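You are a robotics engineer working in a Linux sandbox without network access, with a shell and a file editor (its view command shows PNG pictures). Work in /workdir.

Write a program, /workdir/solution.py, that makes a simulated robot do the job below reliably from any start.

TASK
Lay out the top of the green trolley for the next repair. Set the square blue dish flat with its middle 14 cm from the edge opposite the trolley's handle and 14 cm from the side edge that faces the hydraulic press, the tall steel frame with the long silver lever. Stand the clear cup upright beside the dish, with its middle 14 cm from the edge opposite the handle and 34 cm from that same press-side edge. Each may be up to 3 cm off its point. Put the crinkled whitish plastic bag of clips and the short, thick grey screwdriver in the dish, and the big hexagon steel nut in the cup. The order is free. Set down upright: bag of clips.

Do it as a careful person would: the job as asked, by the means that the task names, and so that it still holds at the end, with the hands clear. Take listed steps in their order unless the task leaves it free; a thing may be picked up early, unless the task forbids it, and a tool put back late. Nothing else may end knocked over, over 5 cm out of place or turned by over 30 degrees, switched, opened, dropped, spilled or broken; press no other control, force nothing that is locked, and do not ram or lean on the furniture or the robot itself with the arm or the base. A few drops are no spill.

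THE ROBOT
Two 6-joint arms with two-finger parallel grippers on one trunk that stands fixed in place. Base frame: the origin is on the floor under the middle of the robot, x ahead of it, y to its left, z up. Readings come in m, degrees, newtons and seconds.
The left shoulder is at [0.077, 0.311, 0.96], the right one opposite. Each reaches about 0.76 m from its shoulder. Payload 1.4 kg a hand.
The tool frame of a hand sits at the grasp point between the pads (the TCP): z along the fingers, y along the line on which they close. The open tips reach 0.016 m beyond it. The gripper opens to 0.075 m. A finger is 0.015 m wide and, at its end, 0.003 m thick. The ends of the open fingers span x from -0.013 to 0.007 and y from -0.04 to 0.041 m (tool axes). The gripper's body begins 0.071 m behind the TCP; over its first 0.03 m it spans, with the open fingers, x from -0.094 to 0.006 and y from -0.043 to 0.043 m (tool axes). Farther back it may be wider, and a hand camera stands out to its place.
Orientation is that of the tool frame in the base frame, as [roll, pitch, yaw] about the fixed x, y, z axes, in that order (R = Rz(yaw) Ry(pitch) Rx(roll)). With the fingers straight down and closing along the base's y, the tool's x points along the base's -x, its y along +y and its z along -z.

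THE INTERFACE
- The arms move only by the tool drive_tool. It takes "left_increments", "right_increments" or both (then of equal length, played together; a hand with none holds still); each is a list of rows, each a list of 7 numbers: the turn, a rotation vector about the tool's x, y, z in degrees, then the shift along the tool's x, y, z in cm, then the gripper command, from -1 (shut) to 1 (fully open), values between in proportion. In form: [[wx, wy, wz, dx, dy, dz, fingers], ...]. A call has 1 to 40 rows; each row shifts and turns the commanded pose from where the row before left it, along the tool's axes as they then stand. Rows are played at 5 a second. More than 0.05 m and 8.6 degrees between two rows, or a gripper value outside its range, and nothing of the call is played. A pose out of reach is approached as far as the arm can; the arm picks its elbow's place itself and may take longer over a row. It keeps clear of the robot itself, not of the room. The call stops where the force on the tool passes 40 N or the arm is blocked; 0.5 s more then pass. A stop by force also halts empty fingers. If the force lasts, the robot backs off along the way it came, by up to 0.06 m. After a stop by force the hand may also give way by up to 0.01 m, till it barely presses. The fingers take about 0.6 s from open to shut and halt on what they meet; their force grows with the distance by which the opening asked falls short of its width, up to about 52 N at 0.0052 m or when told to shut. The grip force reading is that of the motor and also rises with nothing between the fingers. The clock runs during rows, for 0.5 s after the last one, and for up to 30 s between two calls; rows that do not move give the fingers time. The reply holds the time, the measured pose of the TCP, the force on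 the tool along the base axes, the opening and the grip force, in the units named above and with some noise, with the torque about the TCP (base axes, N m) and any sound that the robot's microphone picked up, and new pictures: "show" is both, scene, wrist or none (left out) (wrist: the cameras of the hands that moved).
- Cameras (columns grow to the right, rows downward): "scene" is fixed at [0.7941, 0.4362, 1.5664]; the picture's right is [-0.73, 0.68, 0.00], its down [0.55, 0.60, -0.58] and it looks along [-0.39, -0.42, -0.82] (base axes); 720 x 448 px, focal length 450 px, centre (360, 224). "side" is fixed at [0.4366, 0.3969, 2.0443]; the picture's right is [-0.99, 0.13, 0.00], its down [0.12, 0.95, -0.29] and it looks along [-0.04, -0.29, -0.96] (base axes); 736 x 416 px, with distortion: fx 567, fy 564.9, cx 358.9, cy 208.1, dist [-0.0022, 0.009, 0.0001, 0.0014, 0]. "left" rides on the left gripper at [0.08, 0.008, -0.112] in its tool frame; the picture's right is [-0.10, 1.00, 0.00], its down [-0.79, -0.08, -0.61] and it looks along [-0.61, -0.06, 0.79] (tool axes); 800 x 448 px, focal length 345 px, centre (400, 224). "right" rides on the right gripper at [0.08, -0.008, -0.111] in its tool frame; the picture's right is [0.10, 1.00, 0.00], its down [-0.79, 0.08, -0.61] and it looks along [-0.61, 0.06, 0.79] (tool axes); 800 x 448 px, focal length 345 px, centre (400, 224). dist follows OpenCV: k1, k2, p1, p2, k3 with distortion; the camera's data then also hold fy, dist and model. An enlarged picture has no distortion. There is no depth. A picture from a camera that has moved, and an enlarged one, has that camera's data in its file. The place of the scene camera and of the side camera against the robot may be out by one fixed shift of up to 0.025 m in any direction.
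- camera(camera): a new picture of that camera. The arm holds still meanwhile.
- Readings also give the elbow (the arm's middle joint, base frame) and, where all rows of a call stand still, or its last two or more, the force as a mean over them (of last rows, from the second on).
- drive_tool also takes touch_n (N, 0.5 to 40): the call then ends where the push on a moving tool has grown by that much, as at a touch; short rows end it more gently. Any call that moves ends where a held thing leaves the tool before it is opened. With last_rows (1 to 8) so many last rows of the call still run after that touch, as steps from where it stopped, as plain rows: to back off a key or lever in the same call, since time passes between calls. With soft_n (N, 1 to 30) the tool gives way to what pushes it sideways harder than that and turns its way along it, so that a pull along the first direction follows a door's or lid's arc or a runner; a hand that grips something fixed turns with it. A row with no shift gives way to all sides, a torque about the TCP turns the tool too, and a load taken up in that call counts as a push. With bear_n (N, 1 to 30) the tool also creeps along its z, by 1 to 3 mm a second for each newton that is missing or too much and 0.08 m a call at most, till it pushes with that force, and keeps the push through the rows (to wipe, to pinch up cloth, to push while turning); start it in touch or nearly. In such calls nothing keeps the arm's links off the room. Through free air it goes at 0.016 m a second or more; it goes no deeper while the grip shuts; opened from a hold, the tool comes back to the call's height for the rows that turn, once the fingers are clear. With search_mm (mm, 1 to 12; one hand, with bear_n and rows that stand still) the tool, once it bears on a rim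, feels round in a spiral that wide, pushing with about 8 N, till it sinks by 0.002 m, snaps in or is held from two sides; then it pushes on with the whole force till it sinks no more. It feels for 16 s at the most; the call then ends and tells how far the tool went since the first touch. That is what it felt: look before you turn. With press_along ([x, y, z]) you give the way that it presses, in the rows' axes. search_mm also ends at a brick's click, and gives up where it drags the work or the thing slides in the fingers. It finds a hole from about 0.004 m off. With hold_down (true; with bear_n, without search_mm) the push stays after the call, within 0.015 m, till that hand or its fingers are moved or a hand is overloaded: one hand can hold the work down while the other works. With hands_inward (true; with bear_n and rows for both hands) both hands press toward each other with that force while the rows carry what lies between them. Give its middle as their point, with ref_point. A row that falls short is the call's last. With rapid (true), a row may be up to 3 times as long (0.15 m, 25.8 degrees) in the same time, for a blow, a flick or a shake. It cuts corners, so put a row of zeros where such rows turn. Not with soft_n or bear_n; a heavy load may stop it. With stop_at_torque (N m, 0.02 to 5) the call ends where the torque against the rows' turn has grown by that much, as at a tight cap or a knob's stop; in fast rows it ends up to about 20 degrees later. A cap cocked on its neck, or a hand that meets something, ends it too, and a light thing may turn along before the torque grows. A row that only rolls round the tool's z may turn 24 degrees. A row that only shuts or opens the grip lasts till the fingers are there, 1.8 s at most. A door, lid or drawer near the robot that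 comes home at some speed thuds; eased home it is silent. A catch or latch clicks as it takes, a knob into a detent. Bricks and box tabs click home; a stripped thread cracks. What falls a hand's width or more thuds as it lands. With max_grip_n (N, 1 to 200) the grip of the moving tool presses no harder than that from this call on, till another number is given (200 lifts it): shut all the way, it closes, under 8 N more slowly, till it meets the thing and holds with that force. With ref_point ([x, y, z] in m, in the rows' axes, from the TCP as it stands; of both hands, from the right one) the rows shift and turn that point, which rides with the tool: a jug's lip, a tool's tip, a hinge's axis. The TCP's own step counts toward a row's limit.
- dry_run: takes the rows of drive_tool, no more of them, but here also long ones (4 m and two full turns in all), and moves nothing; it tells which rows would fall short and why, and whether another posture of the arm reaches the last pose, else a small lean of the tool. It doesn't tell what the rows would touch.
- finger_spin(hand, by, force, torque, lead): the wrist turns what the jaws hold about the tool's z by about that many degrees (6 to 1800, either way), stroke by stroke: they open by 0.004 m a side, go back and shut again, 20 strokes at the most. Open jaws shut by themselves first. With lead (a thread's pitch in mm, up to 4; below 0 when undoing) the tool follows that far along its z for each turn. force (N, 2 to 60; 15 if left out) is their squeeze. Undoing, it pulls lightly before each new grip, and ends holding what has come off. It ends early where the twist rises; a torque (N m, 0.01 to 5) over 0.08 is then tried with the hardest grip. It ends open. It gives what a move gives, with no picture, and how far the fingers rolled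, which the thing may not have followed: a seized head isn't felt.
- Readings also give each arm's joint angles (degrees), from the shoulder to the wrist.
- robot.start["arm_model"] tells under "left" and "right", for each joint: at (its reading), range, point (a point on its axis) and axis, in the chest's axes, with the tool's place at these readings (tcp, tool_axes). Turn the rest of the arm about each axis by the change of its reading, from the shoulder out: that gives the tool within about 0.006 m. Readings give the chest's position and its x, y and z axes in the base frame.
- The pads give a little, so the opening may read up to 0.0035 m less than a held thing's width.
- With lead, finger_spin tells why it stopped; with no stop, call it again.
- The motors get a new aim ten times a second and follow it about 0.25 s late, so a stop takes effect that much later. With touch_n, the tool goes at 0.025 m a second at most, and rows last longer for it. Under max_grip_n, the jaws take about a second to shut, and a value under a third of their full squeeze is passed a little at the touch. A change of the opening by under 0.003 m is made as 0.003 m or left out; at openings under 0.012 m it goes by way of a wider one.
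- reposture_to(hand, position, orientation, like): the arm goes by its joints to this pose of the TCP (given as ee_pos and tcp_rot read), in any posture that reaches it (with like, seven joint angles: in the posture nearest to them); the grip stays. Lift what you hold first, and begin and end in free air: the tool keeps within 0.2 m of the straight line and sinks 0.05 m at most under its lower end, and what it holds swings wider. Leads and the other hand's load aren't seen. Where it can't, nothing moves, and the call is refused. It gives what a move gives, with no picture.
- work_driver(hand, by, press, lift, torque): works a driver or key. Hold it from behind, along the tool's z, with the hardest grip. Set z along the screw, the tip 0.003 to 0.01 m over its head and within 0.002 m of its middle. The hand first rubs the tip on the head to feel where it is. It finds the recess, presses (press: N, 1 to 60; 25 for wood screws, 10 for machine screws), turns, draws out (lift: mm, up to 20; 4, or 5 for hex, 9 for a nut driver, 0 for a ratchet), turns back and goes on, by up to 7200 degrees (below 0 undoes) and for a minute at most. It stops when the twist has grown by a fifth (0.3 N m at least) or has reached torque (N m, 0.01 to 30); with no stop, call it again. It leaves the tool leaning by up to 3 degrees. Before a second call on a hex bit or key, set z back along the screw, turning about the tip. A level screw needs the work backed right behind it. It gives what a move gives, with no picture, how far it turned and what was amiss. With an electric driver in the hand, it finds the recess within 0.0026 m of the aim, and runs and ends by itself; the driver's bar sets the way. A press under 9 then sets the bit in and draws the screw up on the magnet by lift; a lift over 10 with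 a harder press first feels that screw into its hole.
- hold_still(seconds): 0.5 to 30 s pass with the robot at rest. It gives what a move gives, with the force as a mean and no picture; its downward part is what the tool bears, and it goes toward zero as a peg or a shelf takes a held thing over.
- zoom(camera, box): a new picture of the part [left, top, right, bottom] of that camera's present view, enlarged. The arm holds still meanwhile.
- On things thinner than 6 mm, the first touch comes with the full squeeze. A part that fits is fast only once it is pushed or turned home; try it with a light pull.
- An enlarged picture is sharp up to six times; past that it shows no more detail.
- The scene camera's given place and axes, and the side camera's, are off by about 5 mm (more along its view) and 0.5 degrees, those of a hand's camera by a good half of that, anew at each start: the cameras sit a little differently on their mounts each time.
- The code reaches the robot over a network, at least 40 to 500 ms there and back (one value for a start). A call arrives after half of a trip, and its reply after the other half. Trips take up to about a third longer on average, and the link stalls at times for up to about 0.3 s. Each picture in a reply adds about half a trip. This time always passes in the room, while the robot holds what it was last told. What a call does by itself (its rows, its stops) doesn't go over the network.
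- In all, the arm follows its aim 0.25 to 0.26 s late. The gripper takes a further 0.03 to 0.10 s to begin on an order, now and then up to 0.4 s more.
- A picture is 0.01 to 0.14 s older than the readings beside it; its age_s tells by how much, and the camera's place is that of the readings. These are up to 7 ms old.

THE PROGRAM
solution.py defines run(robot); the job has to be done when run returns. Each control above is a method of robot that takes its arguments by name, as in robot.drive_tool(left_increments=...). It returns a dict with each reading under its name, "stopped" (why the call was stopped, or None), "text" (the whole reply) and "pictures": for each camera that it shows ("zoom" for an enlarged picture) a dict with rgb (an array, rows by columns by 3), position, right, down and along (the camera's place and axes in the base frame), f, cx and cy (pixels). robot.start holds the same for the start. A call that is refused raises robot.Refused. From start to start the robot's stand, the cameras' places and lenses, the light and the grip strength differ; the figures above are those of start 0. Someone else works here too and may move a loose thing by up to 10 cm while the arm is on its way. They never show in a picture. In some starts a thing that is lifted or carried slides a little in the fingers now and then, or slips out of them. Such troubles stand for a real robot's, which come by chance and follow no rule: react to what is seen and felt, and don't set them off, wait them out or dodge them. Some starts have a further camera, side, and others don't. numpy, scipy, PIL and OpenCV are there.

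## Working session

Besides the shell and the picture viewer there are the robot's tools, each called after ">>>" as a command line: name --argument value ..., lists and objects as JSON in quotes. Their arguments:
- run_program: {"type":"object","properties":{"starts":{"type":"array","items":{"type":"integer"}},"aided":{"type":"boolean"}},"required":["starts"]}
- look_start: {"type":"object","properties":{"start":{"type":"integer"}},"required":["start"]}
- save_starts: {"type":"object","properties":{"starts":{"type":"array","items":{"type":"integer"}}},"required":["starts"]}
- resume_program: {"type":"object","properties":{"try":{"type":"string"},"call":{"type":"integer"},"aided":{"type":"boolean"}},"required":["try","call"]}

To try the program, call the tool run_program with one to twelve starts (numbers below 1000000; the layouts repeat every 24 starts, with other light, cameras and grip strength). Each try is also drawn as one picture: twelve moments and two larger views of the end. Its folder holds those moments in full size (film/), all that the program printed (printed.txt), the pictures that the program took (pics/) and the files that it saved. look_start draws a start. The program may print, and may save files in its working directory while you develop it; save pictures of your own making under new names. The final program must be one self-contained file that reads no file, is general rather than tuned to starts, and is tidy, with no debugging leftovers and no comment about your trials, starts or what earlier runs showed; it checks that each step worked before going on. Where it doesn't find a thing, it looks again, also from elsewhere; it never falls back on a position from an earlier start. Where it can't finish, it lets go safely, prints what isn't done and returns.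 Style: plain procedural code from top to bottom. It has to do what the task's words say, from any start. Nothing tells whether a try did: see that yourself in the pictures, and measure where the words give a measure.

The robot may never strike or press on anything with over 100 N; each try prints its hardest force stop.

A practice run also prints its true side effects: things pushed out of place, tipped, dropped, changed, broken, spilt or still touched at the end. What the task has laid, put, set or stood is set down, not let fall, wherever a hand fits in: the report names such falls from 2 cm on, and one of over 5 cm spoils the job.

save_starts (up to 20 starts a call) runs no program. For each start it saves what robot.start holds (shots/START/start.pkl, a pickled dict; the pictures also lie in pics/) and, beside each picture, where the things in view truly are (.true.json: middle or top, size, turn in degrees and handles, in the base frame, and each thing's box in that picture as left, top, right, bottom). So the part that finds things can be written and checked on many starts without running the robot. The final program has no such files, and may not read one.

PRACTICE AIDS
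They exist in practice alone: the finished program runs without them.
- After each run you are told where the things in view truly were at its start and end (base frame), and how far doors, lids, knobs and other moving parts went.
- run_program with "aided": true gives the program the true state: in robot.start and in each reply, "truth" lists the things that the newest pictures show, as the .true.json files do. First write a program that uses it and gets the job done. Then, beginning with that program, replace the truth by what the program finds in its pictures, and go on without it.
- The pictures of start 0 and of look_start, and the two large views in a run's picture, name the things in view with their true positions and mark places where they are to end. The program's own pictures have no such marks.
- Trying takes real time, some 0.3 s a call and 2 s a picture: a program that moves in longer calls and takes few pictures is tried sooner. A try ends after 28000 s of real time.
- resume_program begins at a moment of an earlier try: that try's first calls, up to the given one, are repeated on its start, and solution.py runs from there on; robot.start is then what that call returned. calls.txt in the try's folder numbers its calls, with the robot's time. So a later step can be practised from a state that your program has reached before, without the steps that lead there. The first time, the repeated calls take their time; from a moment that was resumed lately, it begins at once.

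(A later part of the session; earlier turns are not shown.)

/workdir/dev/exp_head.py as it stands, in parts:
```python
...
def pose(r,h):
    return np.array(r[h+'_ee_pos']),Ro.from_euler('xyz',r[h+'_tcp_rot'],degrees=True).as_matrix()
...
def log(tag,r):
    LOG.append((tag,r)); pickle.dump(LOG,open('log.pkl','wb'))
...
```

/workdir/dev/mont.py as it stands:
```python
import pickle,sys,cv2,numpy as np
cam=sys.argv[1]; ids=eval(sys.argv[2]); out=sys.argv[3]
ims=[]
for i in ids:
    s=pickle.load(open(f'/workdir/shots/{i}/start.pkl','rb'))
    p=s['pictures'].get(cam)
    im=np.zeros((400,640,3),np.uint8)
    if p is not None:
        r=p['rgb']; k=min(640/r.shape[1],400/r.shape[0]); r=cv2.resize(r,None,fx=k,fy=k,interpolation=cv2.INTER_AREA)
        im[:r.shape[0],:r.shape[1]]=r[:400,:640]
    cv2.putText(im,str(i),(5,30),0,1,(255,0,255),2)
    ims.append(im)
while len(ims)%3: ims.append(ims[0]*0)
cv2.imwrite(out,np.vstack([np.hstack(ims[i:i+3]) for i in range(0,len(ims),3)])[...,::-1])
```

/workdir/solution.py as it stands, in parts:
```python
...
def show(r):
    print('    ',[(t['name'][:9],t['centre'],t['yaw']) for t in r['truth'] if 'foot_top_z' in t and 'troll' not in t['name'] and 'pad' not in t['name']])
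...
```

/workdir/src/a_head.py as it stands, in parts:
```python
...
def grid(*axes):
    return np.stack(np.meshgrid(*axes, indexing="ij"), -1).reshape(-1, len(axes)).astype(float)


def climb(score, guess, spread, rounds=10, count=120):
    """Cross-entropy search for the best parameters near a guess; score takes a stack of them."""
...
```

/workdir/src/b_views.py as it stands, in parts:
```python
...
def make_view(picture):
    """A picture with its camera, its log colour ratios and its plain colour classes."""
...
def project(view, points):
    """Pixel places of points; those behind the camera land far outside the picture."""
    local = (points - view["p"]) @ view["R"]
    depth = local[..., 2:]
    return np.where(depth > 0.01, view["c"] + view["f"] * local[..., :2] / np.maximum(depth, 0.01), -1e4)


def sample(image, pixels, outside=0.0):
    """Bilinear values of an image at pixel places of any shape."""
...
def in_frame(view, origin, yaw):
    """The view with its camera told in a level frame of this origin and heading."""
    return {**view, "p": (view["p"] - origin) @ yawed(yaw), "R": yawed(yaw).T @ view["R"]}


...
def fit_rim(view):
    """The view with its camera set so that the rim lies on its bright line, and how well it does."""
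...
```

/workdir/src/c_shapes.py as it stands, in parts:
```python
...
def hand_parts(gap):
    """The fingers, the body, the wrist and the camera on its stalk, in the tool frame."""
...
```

View /workdir/dev/t.png

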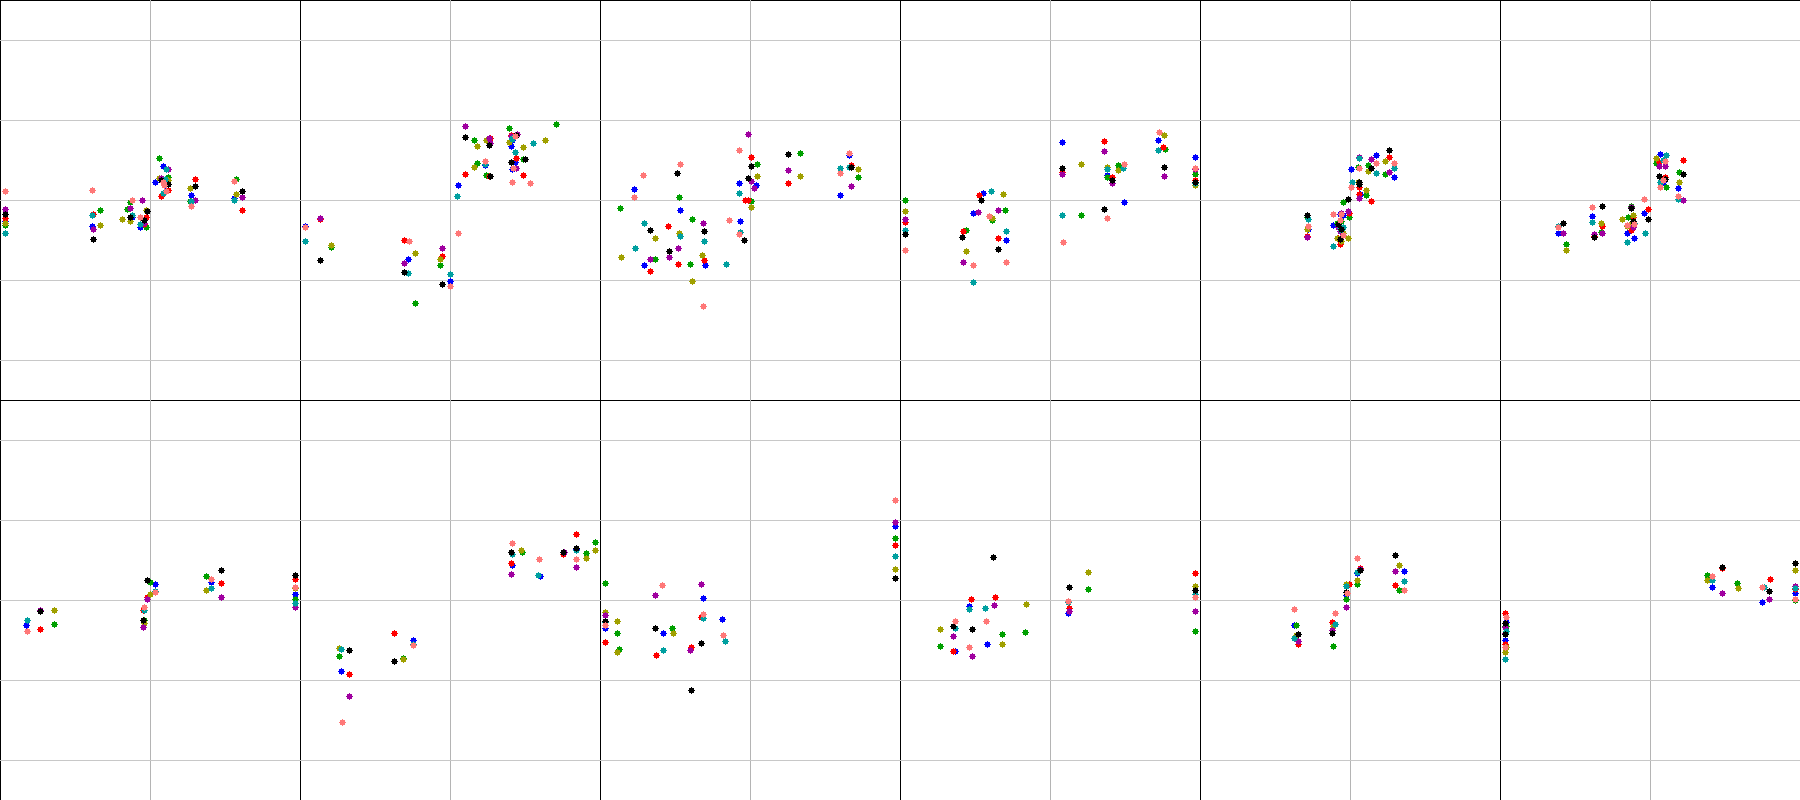

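```bash
cd /workdir && cat > dev/t_tip.py <<'E'
import pickle,time,sys,glob
exec(''.join(open(f'src/{n}.py').read() for n in ('a_head','b_views','c_shapes','d_find')))
sys.path.insert(0,'dev')
from exp_head import pose
np.set_printoptions(precision=1,suppress=True,linewidth=220)
rows=[]
for f in sorted(glob.glob('runs/005*/log.pkl'))[:4]:
    L=pickle.load(open(f,'rb'))
    for h,k in (('right',1),('left',3)):
        r=[r for t,r in L if t=='go '+h][k]
        v=make_view(r['pictures'][h]); p,R=pose(r,h); g=r[h+'_finger_gap']
        v['p']=(v['p']-p)@R; v['R']=R.T@v['R']
        print(f,h,v['p']*1000,v['f'],g)
        im=(255*(r['pictures'][h]['rgb']/255)**0.6).astype(np.uint8)[150:290,270:530]
        im=cv2.resize(im,None,fx=3,fy=3,interpolation=cv2.INTER_CUBIC)
        for part in hand_parts(g)[:2]:
            u=(project(v,part)-[270,150]+0.5)*3-0.5
            for ring in u[:3]: cv2.polylines(im,[np.int32(ring*16)],True,(255,0,255),1,cv2.LINE_AA,4)
        rows.append(im)
cv2.imwrite('dev/t.png',np.vstack([np.hstack(rows[i:i+2]) for i in range(0,8,2)])[...,::-1])
E
python3 dev/t_tip.py
```

```text
runs/005_start0/log.pkl right [  80.6   -8.6 -110.8] 345.4 0.0749
runs/005_start0/log.pkl left [  79.7    8.9 -111.4] 345.4 0.0749
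runs/005_start1/log.pkl right [  80.6   -8.6 -111. ] 345.4 0.075
runs/005_start1/log.pkl left [  79.6    8.8 -111.4] 345.4 0.075
runs/005_start11/log.pkl right [  80.3   -8.3 -111. ] 345.4 0.075
runs/005_start11/log.pkl left [  79.9    8.8 -111.4] 345.4 0.075
runs/005_start14/log.pkl right [  80.6   -8.3 -111.1] 345.4 0.075
runs/005_start14/log.pkl left [  79.8    8.6 -111.4] 345.4 0.075
```

View /workdir/dev/t.png

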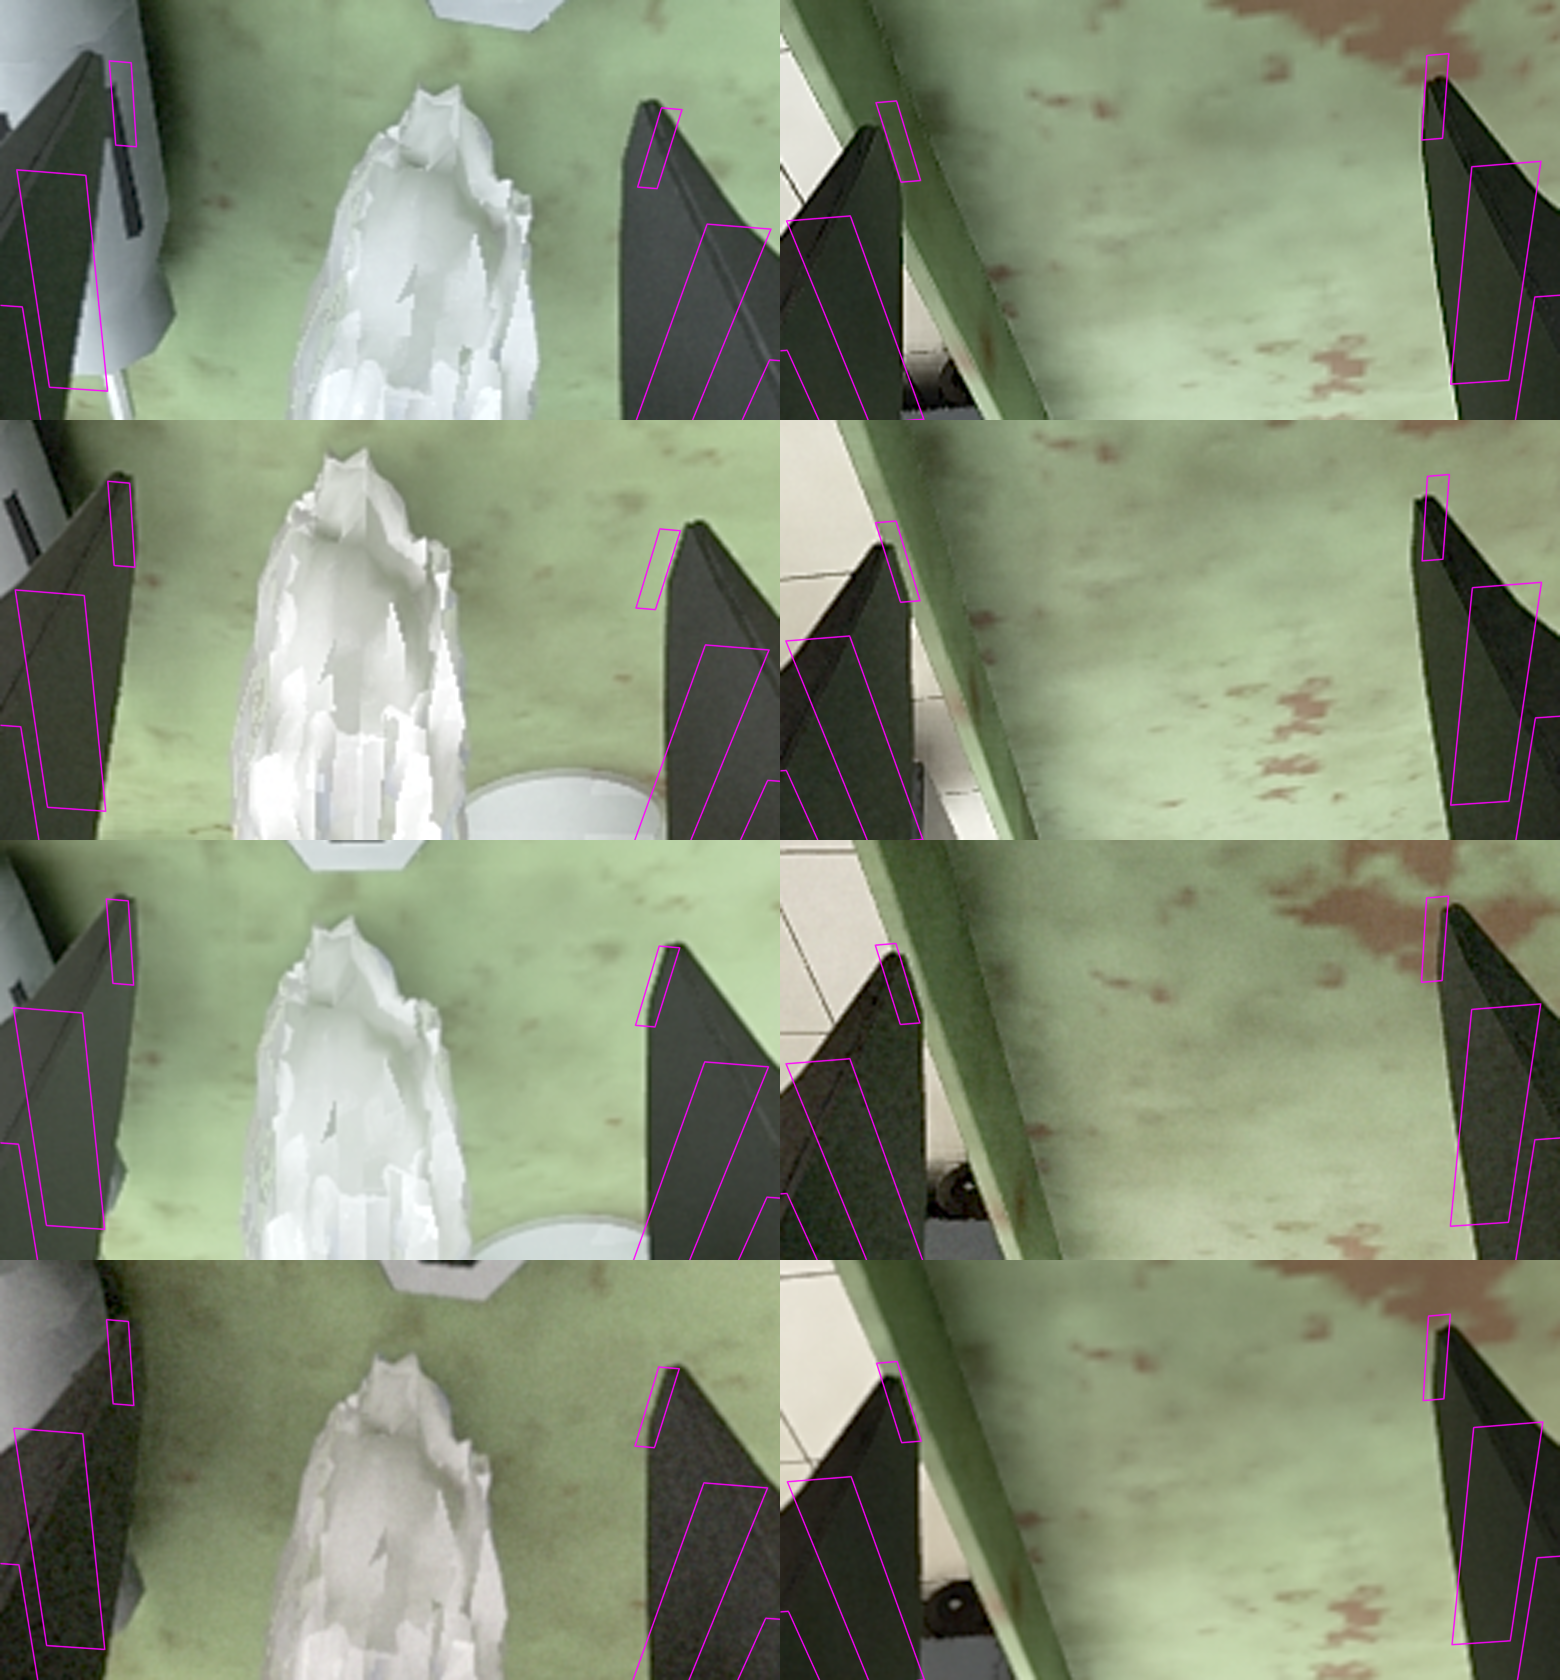

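```bash
cd /workdir && cat > dev/t_tip2.py <<'E'
import pickle,time,sys,glob
exec(''.join(open(f'src/{n}.py').read() for n in ('a_head','b_views','c_shapes','d_find')))
sys.path.insert(0,'dev')
from exp_head import pose
np.set_printoptions(precision=1,suppress=True,linewidth=220)
def fit_fingers(view, gap):
    """Where the fingers truly are against a hand camera told in the tool frame, and how clearly they show."""
    corners = np.array([[0.007, 0.0065, -0.004], [0.007, 0.0028, 0.0155], [0.007, 0, 0.0155], [-0.0065, 0, 0.0155], [-0.019, 0, 0.001]])
    edge = np.vstack([np.linspace(a, b, n) for a, b, n in zip(corners, corners[1:], (14, 5, 10, 8))])
    points = np.vstack([(edge + [0, gap / 2, 0]) * [1, side, 1] for side in (-1, 1)])
    along = np.vstack([np.diff(project(view, (corners + [0, gap / 2, 0]) * [1, side, 1]), axis=0).repeat((14, 5, 10, 8), 0) * side for side in (-1, 1)])
    outward = along[:, ::-1] * [-1, 1] / np.linalg.norm(along, axis=1, keepdims=True)
    shade = np.sqrt(view["rgb"][..., 1])
    def contrast(shifts, reach):
        pixels = project(view, points + shifts[:, None])
        return np.tanh((sample(shade, pixels + reach * outward) - sample(shade, pixels - reach * outward)) / 5).mean(1)
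    steps = np.arange(-0.009, 0.0091, 0.001)
    trials = grid(steps, steps, steps)
    return climb(lambda t: contrast(t, 1.2), trials[contrast(trials, 2.5).argmax()], [0.001] * 3)
ALL=[];ims=[]
for f in sorted(glob.glob('runs/005*/log.pkl')):
    L=pickle.load(open(f,'rb'))
    for h in ('right','left'):
        out=[]
        for r in [L[0][1]]+[r for t,r in L if t=='go '+h][:5]:
            v=make_view(r['pictures'][h]); p,R=pose(r,h); g=r[h+'_finger_gap']
            v['p']=(v['p']-p)@R; v['R']=R.T@v['R']
            s,q=fit_fingers(v,g); out.append(np.r_[s@v['R']*1000,q*10])
        out=np.array(out); print(f[9:16],h,*out); ALL.append(np.median(out,0))
print(np.mean(ALL,0),np.std(ALL,0))
E
python3 dev/t_tip2.py
```

```text
start0/ right [-3.6 -0.8 -2.2  7.6] [-3.7 -0.8 -2.1  6.1] [-3.5 -0.7 -2.2  5.7] [-3.6 -0.3 -2.6  8.1] [-3.3 -0.6 -1.6  5.5] [-3.4 -0.5 -2.1  6.5]
start0/ left [-3.5  2.9  3.3  3.8] [-1.4  3.9 -4.5  7.7] [-1.3  4.2 -4.4  7.8] [-1.6  3.9 -4.2  7.4] [-1.2  4.  -4.4  6.9] [-1.6  4.1 -4.   7.5]
start1/ right [ 1.9 -0.  -6.4  6.9] [ 2.  -0.1 -6.6  7.7] [ 2.2 -0.2 -6.5  5.7] [ 2.2  0.2 -7.2  8.4] [ 4.9 -1.5  3.1  5.3] [ 1.9  0.2 -7.   7.2]
start1/ left [-0.4  3.3 -1.3  2.7] [-0.9  3.1  2.   7.1] [-1.   2.9  1.8  7.3] [-1.3  2.9  2.   7.1] [-1.2  3.   1.9  8.1] [-1.2  2.9  1.3  6.1]
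start11 right [ 0.7 -0.4 -0.8  6.5] [ 0.8 -0.3 -0.8  7.2] [ 1.1 -0.3 -0.3  5.6] [ 0.6 -0.  -0.9  7. ] [ 4.1 -1.4 10.8  6.4] [ 0.7 -0.3 -1.   6.9]
start11 left [ 2.5  2.9 -6.1  2.6] [ 1.5  1.9 -2.   7.5] [ 1.8  2.  -1.9  7.7] [ 1.6  1.8 -2.1  7.7] [ 1.6  1.6 -2.   7.1] [ 1.5  1.8 -1.8  7.7]
start14 right [ 1.  -0.2  1.1  6.7] [1.  0.  1.  6.7] [ 1.6 -0.2  1.3  4.6] [ 1.  -0.2  0.5  7. ] [1.1 0.  2.  5.2] [ 1.2 -0.1  1.   5.7]
start14 left [-2.   1.   9.9  3.2] [ 0.6  2.4 -1.9  7.1] [ 0.7  2.5 -1.9  7.5] [ 0.9  2.3 -1.8  6.9] [ 0.8  2.3 -1.9  7.5] [ 0.8  2.3 -1.9  7.2]
start22 right [ 0.9  4.  -3.   6.5] [ 0.5  4.1 -2.7  7.1] [ 0.6  4.2 -2.8  5.1] [ 0.7  4.3 -3.6  7. ] [3.7 3.  7.1 6.2] [ 0.7  4.  -3.1  5.6]
start22 left [-5.2 -3.8  8.   3.5] [  0.1  -0.6 -11.1   6. ] [  0.1  -0.7 -11.2   7.4] [  0.1  -0.4 -11.4   7.1] [ -0.   -0.5 -11.5   6.4] [ -0.2  -0.5 -11.2   7.2]
start6/ right [2.1 1.2 2.1 7.5] [2.3 1.8 2.1 6.9] [2.2 1.5 2.1 4.5] [2.3 1.6 1.5 8.1] [2.2 1.2 2.1 5.9] [2.2 1.4 2.3 5.8]
start6/ left [-4.7 -1.7 10.8  3.2] [-1.5  0.3 -2.3  6.6] [-1.2  0.3 -2.5  6.6] [-1.2  0.2 -2.3  6.6] [-1.4  0.7 -2.8  6.5] [-1.4  0.2 -2.3  6.8]
start8/ right [-0.2  1.6 -5.9  7.3] [-0.4  1.7 -6.   6.2] [-0.1  1.8 -6.2  4.1] [-0.3  2.  -6.6  7.9] [-0.2  1.4 -5.4  5.5] [-0.4  1.6 -5.7  5.4]
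start8/ left [ 3.9  2.7 -5.6  2.3] [2.2 2.6 1.  7.1] [2.2 2.7 1.3 7.6] [2.3 3.1 1.2 7. ] [2.4 2.8 1.2 7.5] [2.2 2.9 1.1 6.9]
start9/ right [-3.5  1.3  0.1  7.2] [-3.7  1.   0.2  6.6] [-3.7  0.7  0.4  4.9] [-3.5  1.  -0.1  6.7] [-0.3 -0.2 13.1  5.7] [-3.2  1.8 -1.6  6. ]
start9/ left [ 1.1  5.2 -0.5  3.8] [1.4 4.6 0.2 6.9] [1.  4.6 0.5 6.5] [1.1 4.9 0.7 6.4] [1.5 4.6 0.8 6.4] [1.2 5.  0.2 6.6]
[ 0.1  1.6 -2.1  6.7] [1.8 1.7 3.4 0.5]
```

```bash
cd /workdir && df -h . | tail -1; ls runs; ls runs/005_start0 runs/005_start0/pics | head -60; head -8 runs/005_start0/calls.txt | cut -c1-200; cat runs/005_start0/pics/003_right.json; python3 - <<'E'
import pickle
L=pickle.load(open('/workdir/runs/005_start0/log.pkl','rb'))
print(L[3][1]['text']); print(L[1][1].keys()); print(L[1][1]['text'])
for t in L[0][1]['truth']: print(t)
E
```

```text
/dev/vda        252G  2.0G   80G   3% /
003_start2
004_start4
005_start0
005_start1
005_start11
005_start14
005_start22
005_start6
005_start8
005_start9
runs/005_start0:
calls.txt
film
film.png
log.pkl
pics
printed.txt
solution.py

runs/005_start0/pics:
000_left.json
000_left.png
000_right.json
000_right.png
000_scene.json
000_scene.png
000_side.json
000_side.png
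001_zoom.json
001_zoom.png
002_zoom.json
002_zoom.png
003_right.json
003_right.png
004_right.json
004_right.png
005_right.json
005_right.png
006_right.json
006_right.png
008_right.json
008_right.png
009_right.json
009_right.png
010_right.json
010_right.png
011_right.json
011_right.png
013_right.json
013_right.png
014_left.json
014_left.png
016_left.json
016_left.png
017_left.json
017_left.png
018_left.json
018_left.png
020_left.json
020_left.png
021_zoom.json
021_zoom.png
022_zoom.json
022_zoom.png
1 0.1 s zoom
2 0.2 s zoom
3 1.7 s drive_tool
4 3.3 s drive_tool
5 4.8 s drive_tool
6 6.0 s drive_tool
7 7.2 s drive_tool
8 9.2 s drive_tool
{"position": [0.2648, -0.1104, 1.0395], "right": [-0.1014, 0.9948, 0.0117], "down": [0.78, 0.0722, 0.6216], "along": [0.6176, 0.0722, -0.7832], "f": 345.4, "cx": 400.0, "cy": 224.0, "age_s": 0.028}clock: 1.7
left_ee_pos: [0.2606, 0.4626, 1.0144]
left_tcp_rot: [179.3, 0.1, -179.9]
left_contact_force: [0.3, 0.1, -0.7]
left_wrist_torque: [0.01, 0.04, 0.01]
left_finger_gap: 0.0749
left_grip_force: 0.0
left_joint angles: [-33.3, 4.7, 0.0, 91.9, 83.0, 90.5, -33.2]
left_elbow: [0.0949, 0.323, 1.2231]
right_ee_pos: [0.3465, -0.0998, 0.9296]
right_tcp_rot: [179.2, 0.6, -179.7]
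right_contact_force: [0.7, -0.8, 1.6]
right_wrist_torque: [0.02, 0.03, 0.03]
right_finger_gap: 0.0749
right_grip_force: 0.1
right_joint angles: [31.1, 25.1, 0.0, 85.2, 68.7, 89.7, 30.8]
right_elbow: [0.1729, -0.232, 1.199]
right joints allow a turn about the tool's z of: [80.0, -150.0]
chest position: [-0.0, 0.0, 0.9601]
chest axes: [[1.0, 0.0, 0.0], [0.0, 1.0, 0.0], [0.0, 0.0, 1.0]]
dict_keys(['stopped', 'text', '1.33 times; it has an f, cx and cy of its own', 'truth', 'pictures'])
1.33 times; it has an f, cx and cy of its own
{'name': 'weight tray', 'centre': [0.6, 0.17, 0.737], 'size': [0.2, 0.2, 0.025], 'yaw': 0.0, 'tilt': 0, 'foot_top_z': [0.725, 0.75]}
{'name': 'tool trolley top tray', 'top': [0.515, 0.035, 0.725], 'size': [0.44, 0.48], 'yaw': 0.0}
{'name': 'bag of clips', 'centre': [0.449, -0.101, 0.778], 'size': [0.051, 0.136, 0.105], 'yaw': 90.0, 'tilt': 0, 'foot_top_z': [0.725, 0.83]}
{'name': 'weight tray', 'top': [0.6, 0.17, 0.728], 'size': [0.184, 0.184], 'yaw': 0.0}
{'name': 'mixing cup', 'centre': [0.55, -0.03, 0.775], 'size': [0.084, 0.082, 0.1], 'yaw': 0.0, 'tilt': 0, 'foot_top_z': [0.725, 0.825]}
{'name': 'nut', 'centre': [0.34, -0.1, 0.738], 'size': [0.033, 0.029, 0.027], 'yaw': 0.0, 'tilt': 0, 'foot_top_z': [0.725, 0.752]}
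{'name': 'stubby screwdriver', 'centre': [0.432, -0.178, 0.743], 'size': [0.145, 0.042, 0.036], 'yaw': 4.0, 'tilt': 0, 'foot_top_z': [0.725, 0.761]}
{'name': 'open carton', 'centre': [0.645, -0.175, 0.792], 'size': [0.13, 0.062, 0.135], 'yaw': 2.0, 'tilt': 0, 'foot_top_z': [0.725, 0.86]}
{'name': 'worn brake pad', 'centre': [0.645, -0.179, 0.751], 'size': [0.124, 0.045, 0.008], 'yaw': 2.0, 'tilt': 90, 'foot_top_z': [0.729, 0.774]}
{'name': 'hydraulic press pump lever', 'centre': [0.656, 0.352, 0.87], 'handles': [[0.375, 0.352, 0.82]], 'moves': 'turns', 'axis': [0.0, -1.0, 0.0], 'pivot': [0.965, 0.352, 0.925], 'now': -0.0, 'shut_open': [0.0, 20.0]}
```

```bash
cd /workdir && python3 dev/mont.py scene "range(0,24,2)" dev/m1.png; python3 dev/mont.py side "range(0,24,2)" dev/m2.png
```

```text
(no output)
```

View /workdir/dev/m1.png

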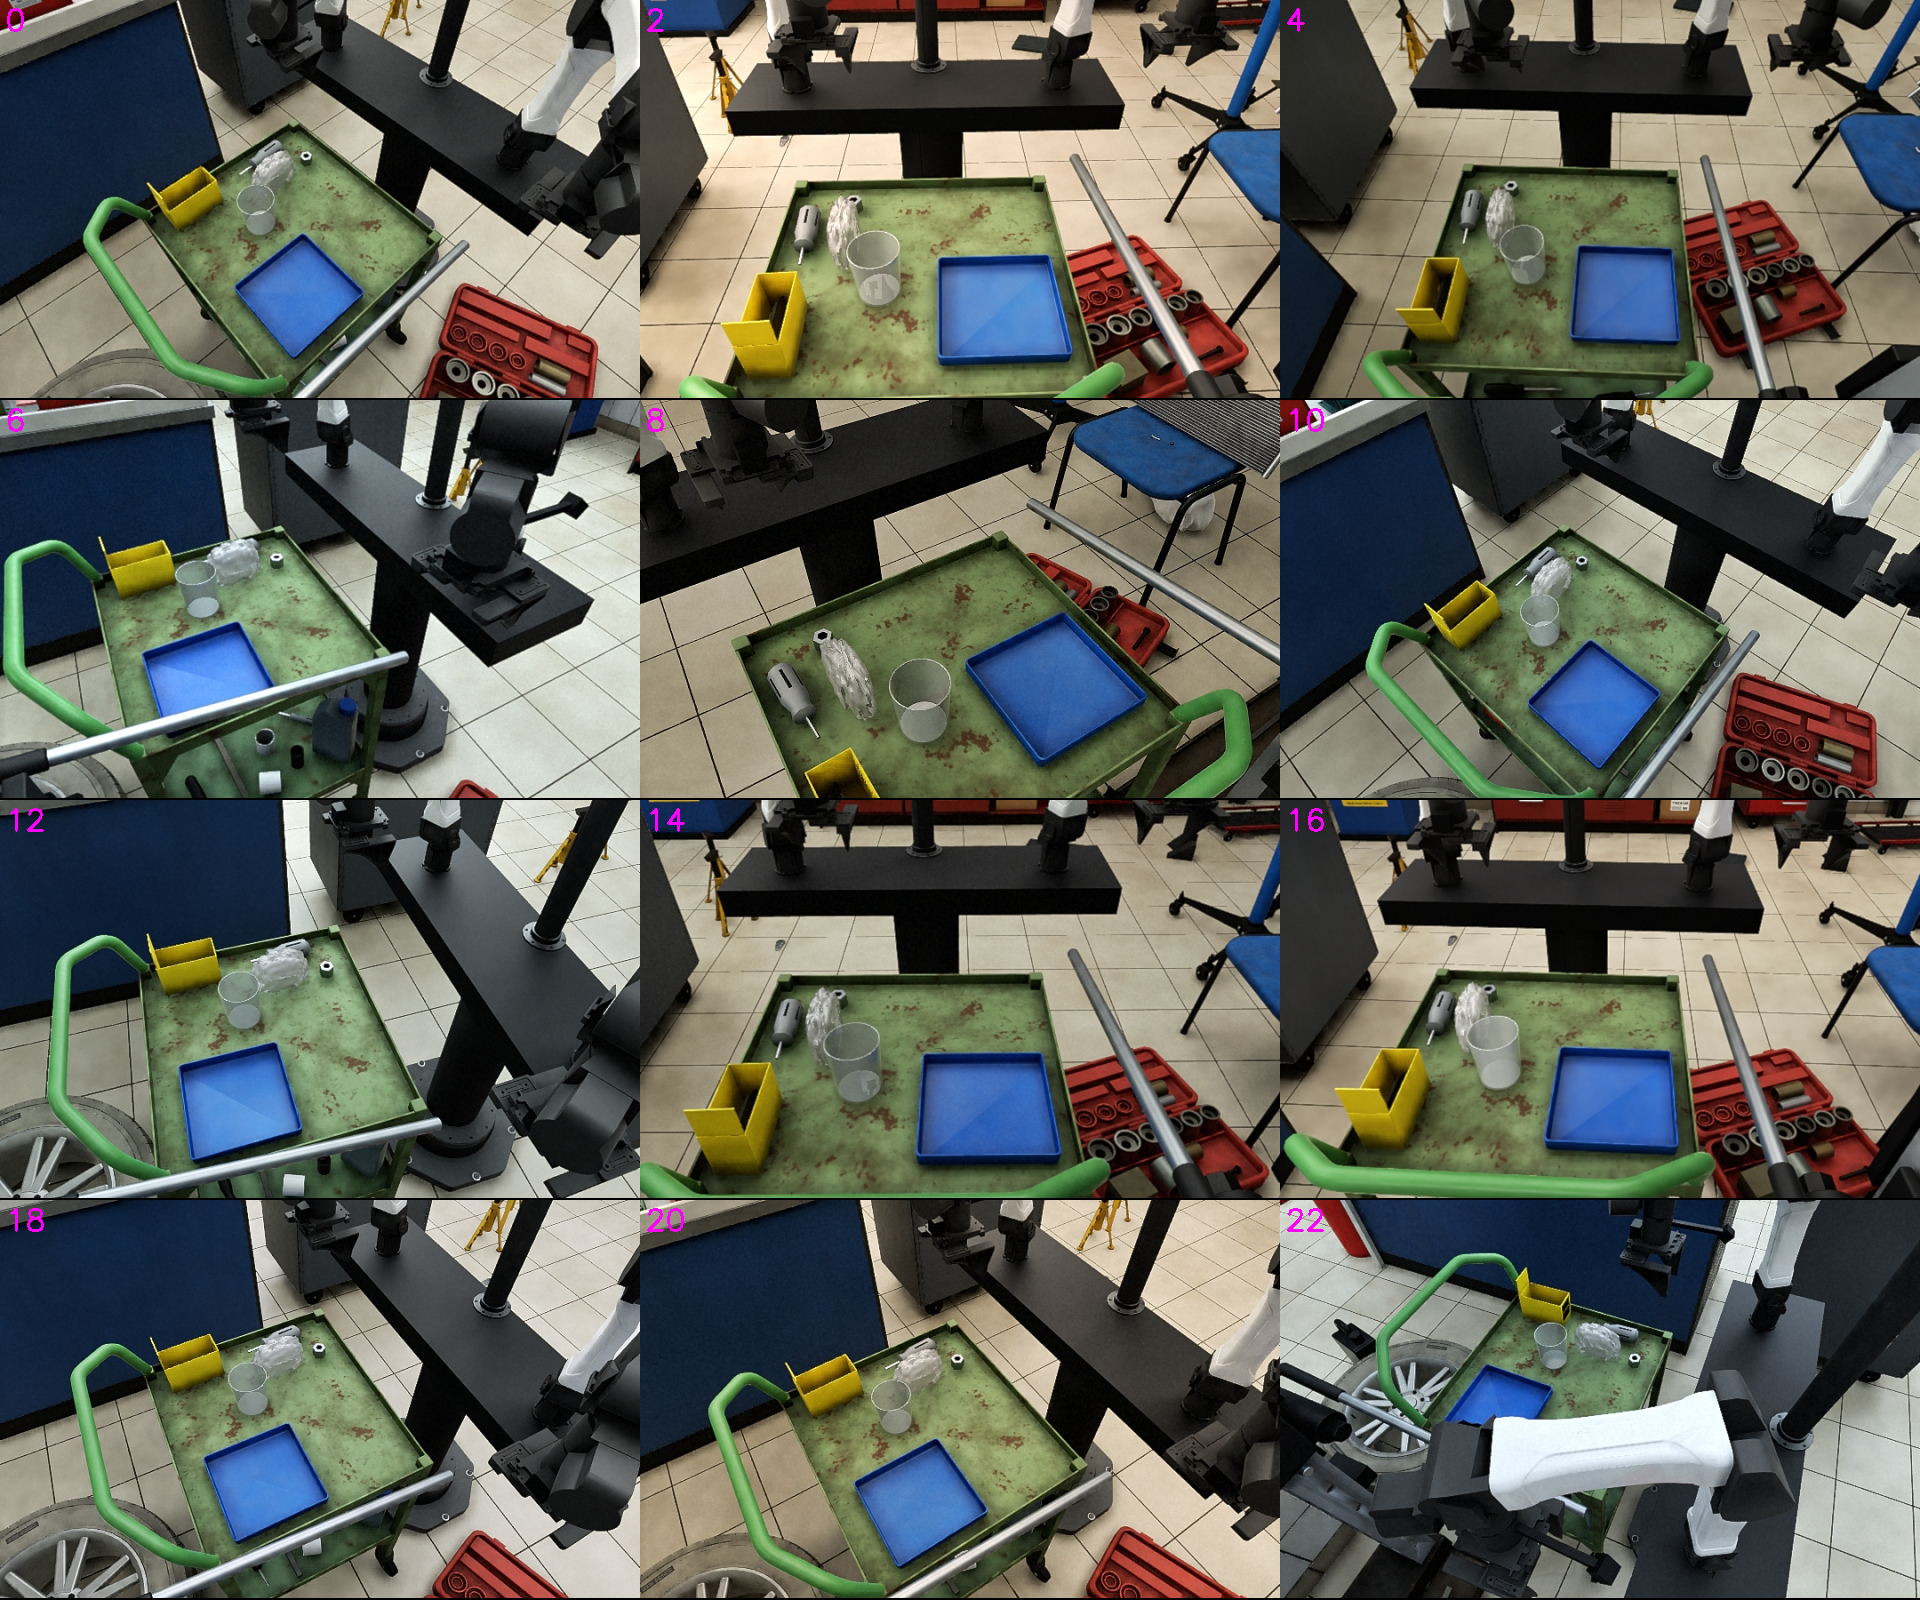

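```bash
cd /workdir && cat > dev/t_lev.py <<'E'
import pickle,time,sys,glob,json
exec(''.join(open(f'src/{n}.py').read() for n in ('a_head','b_views','c_shapes','d_find')))
np.set_printoptions(precision=2,suppress=True,linewidth=220)
ims=[]
for i in range(0,24,2):
    s=pickle.load(open(f'shots/{i}/start.pkl','rb'))
    T=json.load(open(glob.glob(f'shots/{i}/pics/*side.true.json')[0]))
    T=T if isinstance(T,list) else T['things']
    c0=np.array([t for t in T if t['name']=='tool trolley top tray'][0]['top'])
    row=[]
    for cam in ('scene','side'):
        v=fit_rim(in_frame(make_view(s['pictures'][cam]),c0,0))[0]
        xs=np.linspace(-0.2,0.3,200); P=np.c_[xs,0*xs+0.317,0.095+(xs+0.14)*0.178]
        n=np.cross(P-v['p'],[1,0,0.178]); n/=np.linalg.norm(n,axis=1,keepdims=True)
        u=project(v,P+np.linspace(-0.04,0.04,40)[:,None,None]*n)
        rgb=np.dstack([sample(v['rgb'][...,k],u) for k in range(3)])
        gb=sample(v['g_b']-v['paint'][1],u); 
        row+=[rgb,np.dstack([np.clip((-gb-0.2)*800,0,255)]*3)]
        print(i,cam,np.array(v['paint']),np.median(sample(v['g_b'],u)[17:23]).round(2),np.median(sample(v['g_r'],u)[17:23]).round(2),np.median(sample(v['light'],u),1)[10:30:2])
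    ims.append(np.hstack(row))
cv2.imwrite('dev/t.png',cv2.resize(np.vstack(ims)[...,::-1].astype(np.uint8),None,fx=2,fy=2))
E
python3 dev/t_lev.py
```

```text
0 scene [0.15 0.38 4.91] 0.0 0.03 [4.81 4.81 4.37 4.39 4.9  5.37 5.4  4.88 4.03 4.02]
0 side [0.16 0.35 4.9 ] -0.03 0.03 [4.95 4.93 4.66 4.56 5.25 5.49 5.38 4.87 4.65 4.59]
2 scene [0.06 0.44 5.06] 0.05 -0.03 [5.09 5.16 4.77 5.02 5.21 5.34 4.99 4.72 5.13 5.03]
2 side [0.13 0.41 5.01] 0.01 0.02 [2.99 3.21 3.7  4.36 5.17 5.36 5.35 4.91 4.48 4.55]
4 scene [0.13 0.44 4.73] 0.03 0.02 [4.13 4.14 4.37 4.75 5.17 5.2  4.97 4.36 4.17 4.06]
4 side [0.12 0.45 4.79] 0.03 -0.0 [3.66 3.68 4.24 4.85 5.38 5.46 5.26 4.5  3.68 3.59]
6 scene [0.2  0.31 5.03] -0.04 0.09 [4.08 3.97 4.12 4.32 4.66 5.43 5.56 5.41 5.13 5.13]
6 side [0.17 0.34 4.99] -0.04 0.05 [3.89 3.92 4.22 4.83 5.39 5.51 5.34 4.71 3.82 4.1 ]
8 scene [0.12 0.47 4.74] 0.04 0.01 [4.89 4.9  4.65 4.92 5.18 5.23 4.49 4.1  4.99 4.99]
8 side [0.14 0.42 4.84] 0.01 0.02 [4.95 4.94 4.59 4.45 5.17 5.41 5.36 4.74 4.63 4.61]
10 scene [0.19 0.36 4.82] -0.02 0.07 [4.88 4.9  4.82 4.32 4.82 5.15 5.12 4.72 4.36 4.15]
10 side [0.14 0.36 4.92] 0.0 0.0 [0.   0.   0.   0.   0.   0.   0.   4.9  3.26 3.36]
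12 scene [0.18 0.31 5.  ] -0.03 0.06 [3.88 3.87 4.09 4.3  4.87 5.44 5.5  5.06 4.05 4.04]
12 side [0.21 0.34 5.04] -0.03 0.07 [3.77 3.8  4.05 4.8  5.37 5.5  5.52 4.94 4.83 4.62]
14 scene [0.14 0.41 4.79] 0.0 0.04 [5.15 5.16 4.81 4.68 4.96 4.94 4.67 4.41 5.19 5.19]
14 side [0.15 0.39 4.79] 0.0 0.0 [0.   0.   0.   0.   0.   0.   0.   0.   3.32 3.27]
16 scene [0.12 0.41 4.86] 0.0 0.02 [5.27 5.28 4.86 4.76 4.98 4.91 4.67 4.66 5.32 5.3 ]
16 side [0.15 0.37 4.79] -0.03 0.04 [3.32 3.51 3.74 4.14 5.06 5.2  5.18 4.67 3.54 3.66]
18 scene [0.15 0.32 4.98] -0.03 0.03 [3.87 4.   4.21 4.51 5.03 5.49 5.47 4.95 4.04 4.21]
18 side [0.17 0.37 5.02] -0.0 0.04 [4.95 5.09 4.91 4.66 5.32 5.53 5.47 4.95 5.05 5.07]
20 scene [0.08 0.43 4.96] 0.03 -0.02 [4.01 3.94 4.02 4.43 4.88 5.4  5.4  5.02 3.69 3.81]
20 side [0.08 0.43 4.94] 0.02 -0.02 [3.98 4.46 4.49 4.73 5.35 5.47 5.33 4.87 5.11 5.12]
22 scene [0.23 0.3  4.83] -0.07 0.09 [4.39 4.38 4.36 4.25 5.01 5.13 5.27 4.99 4.92 4.76]
22 side [0.18 0.33 4.81] -0.04 0.04 [4.95 4.95 4.64 4.48 5.14 5.36 5.26 4.78 4.77 4.76]
```

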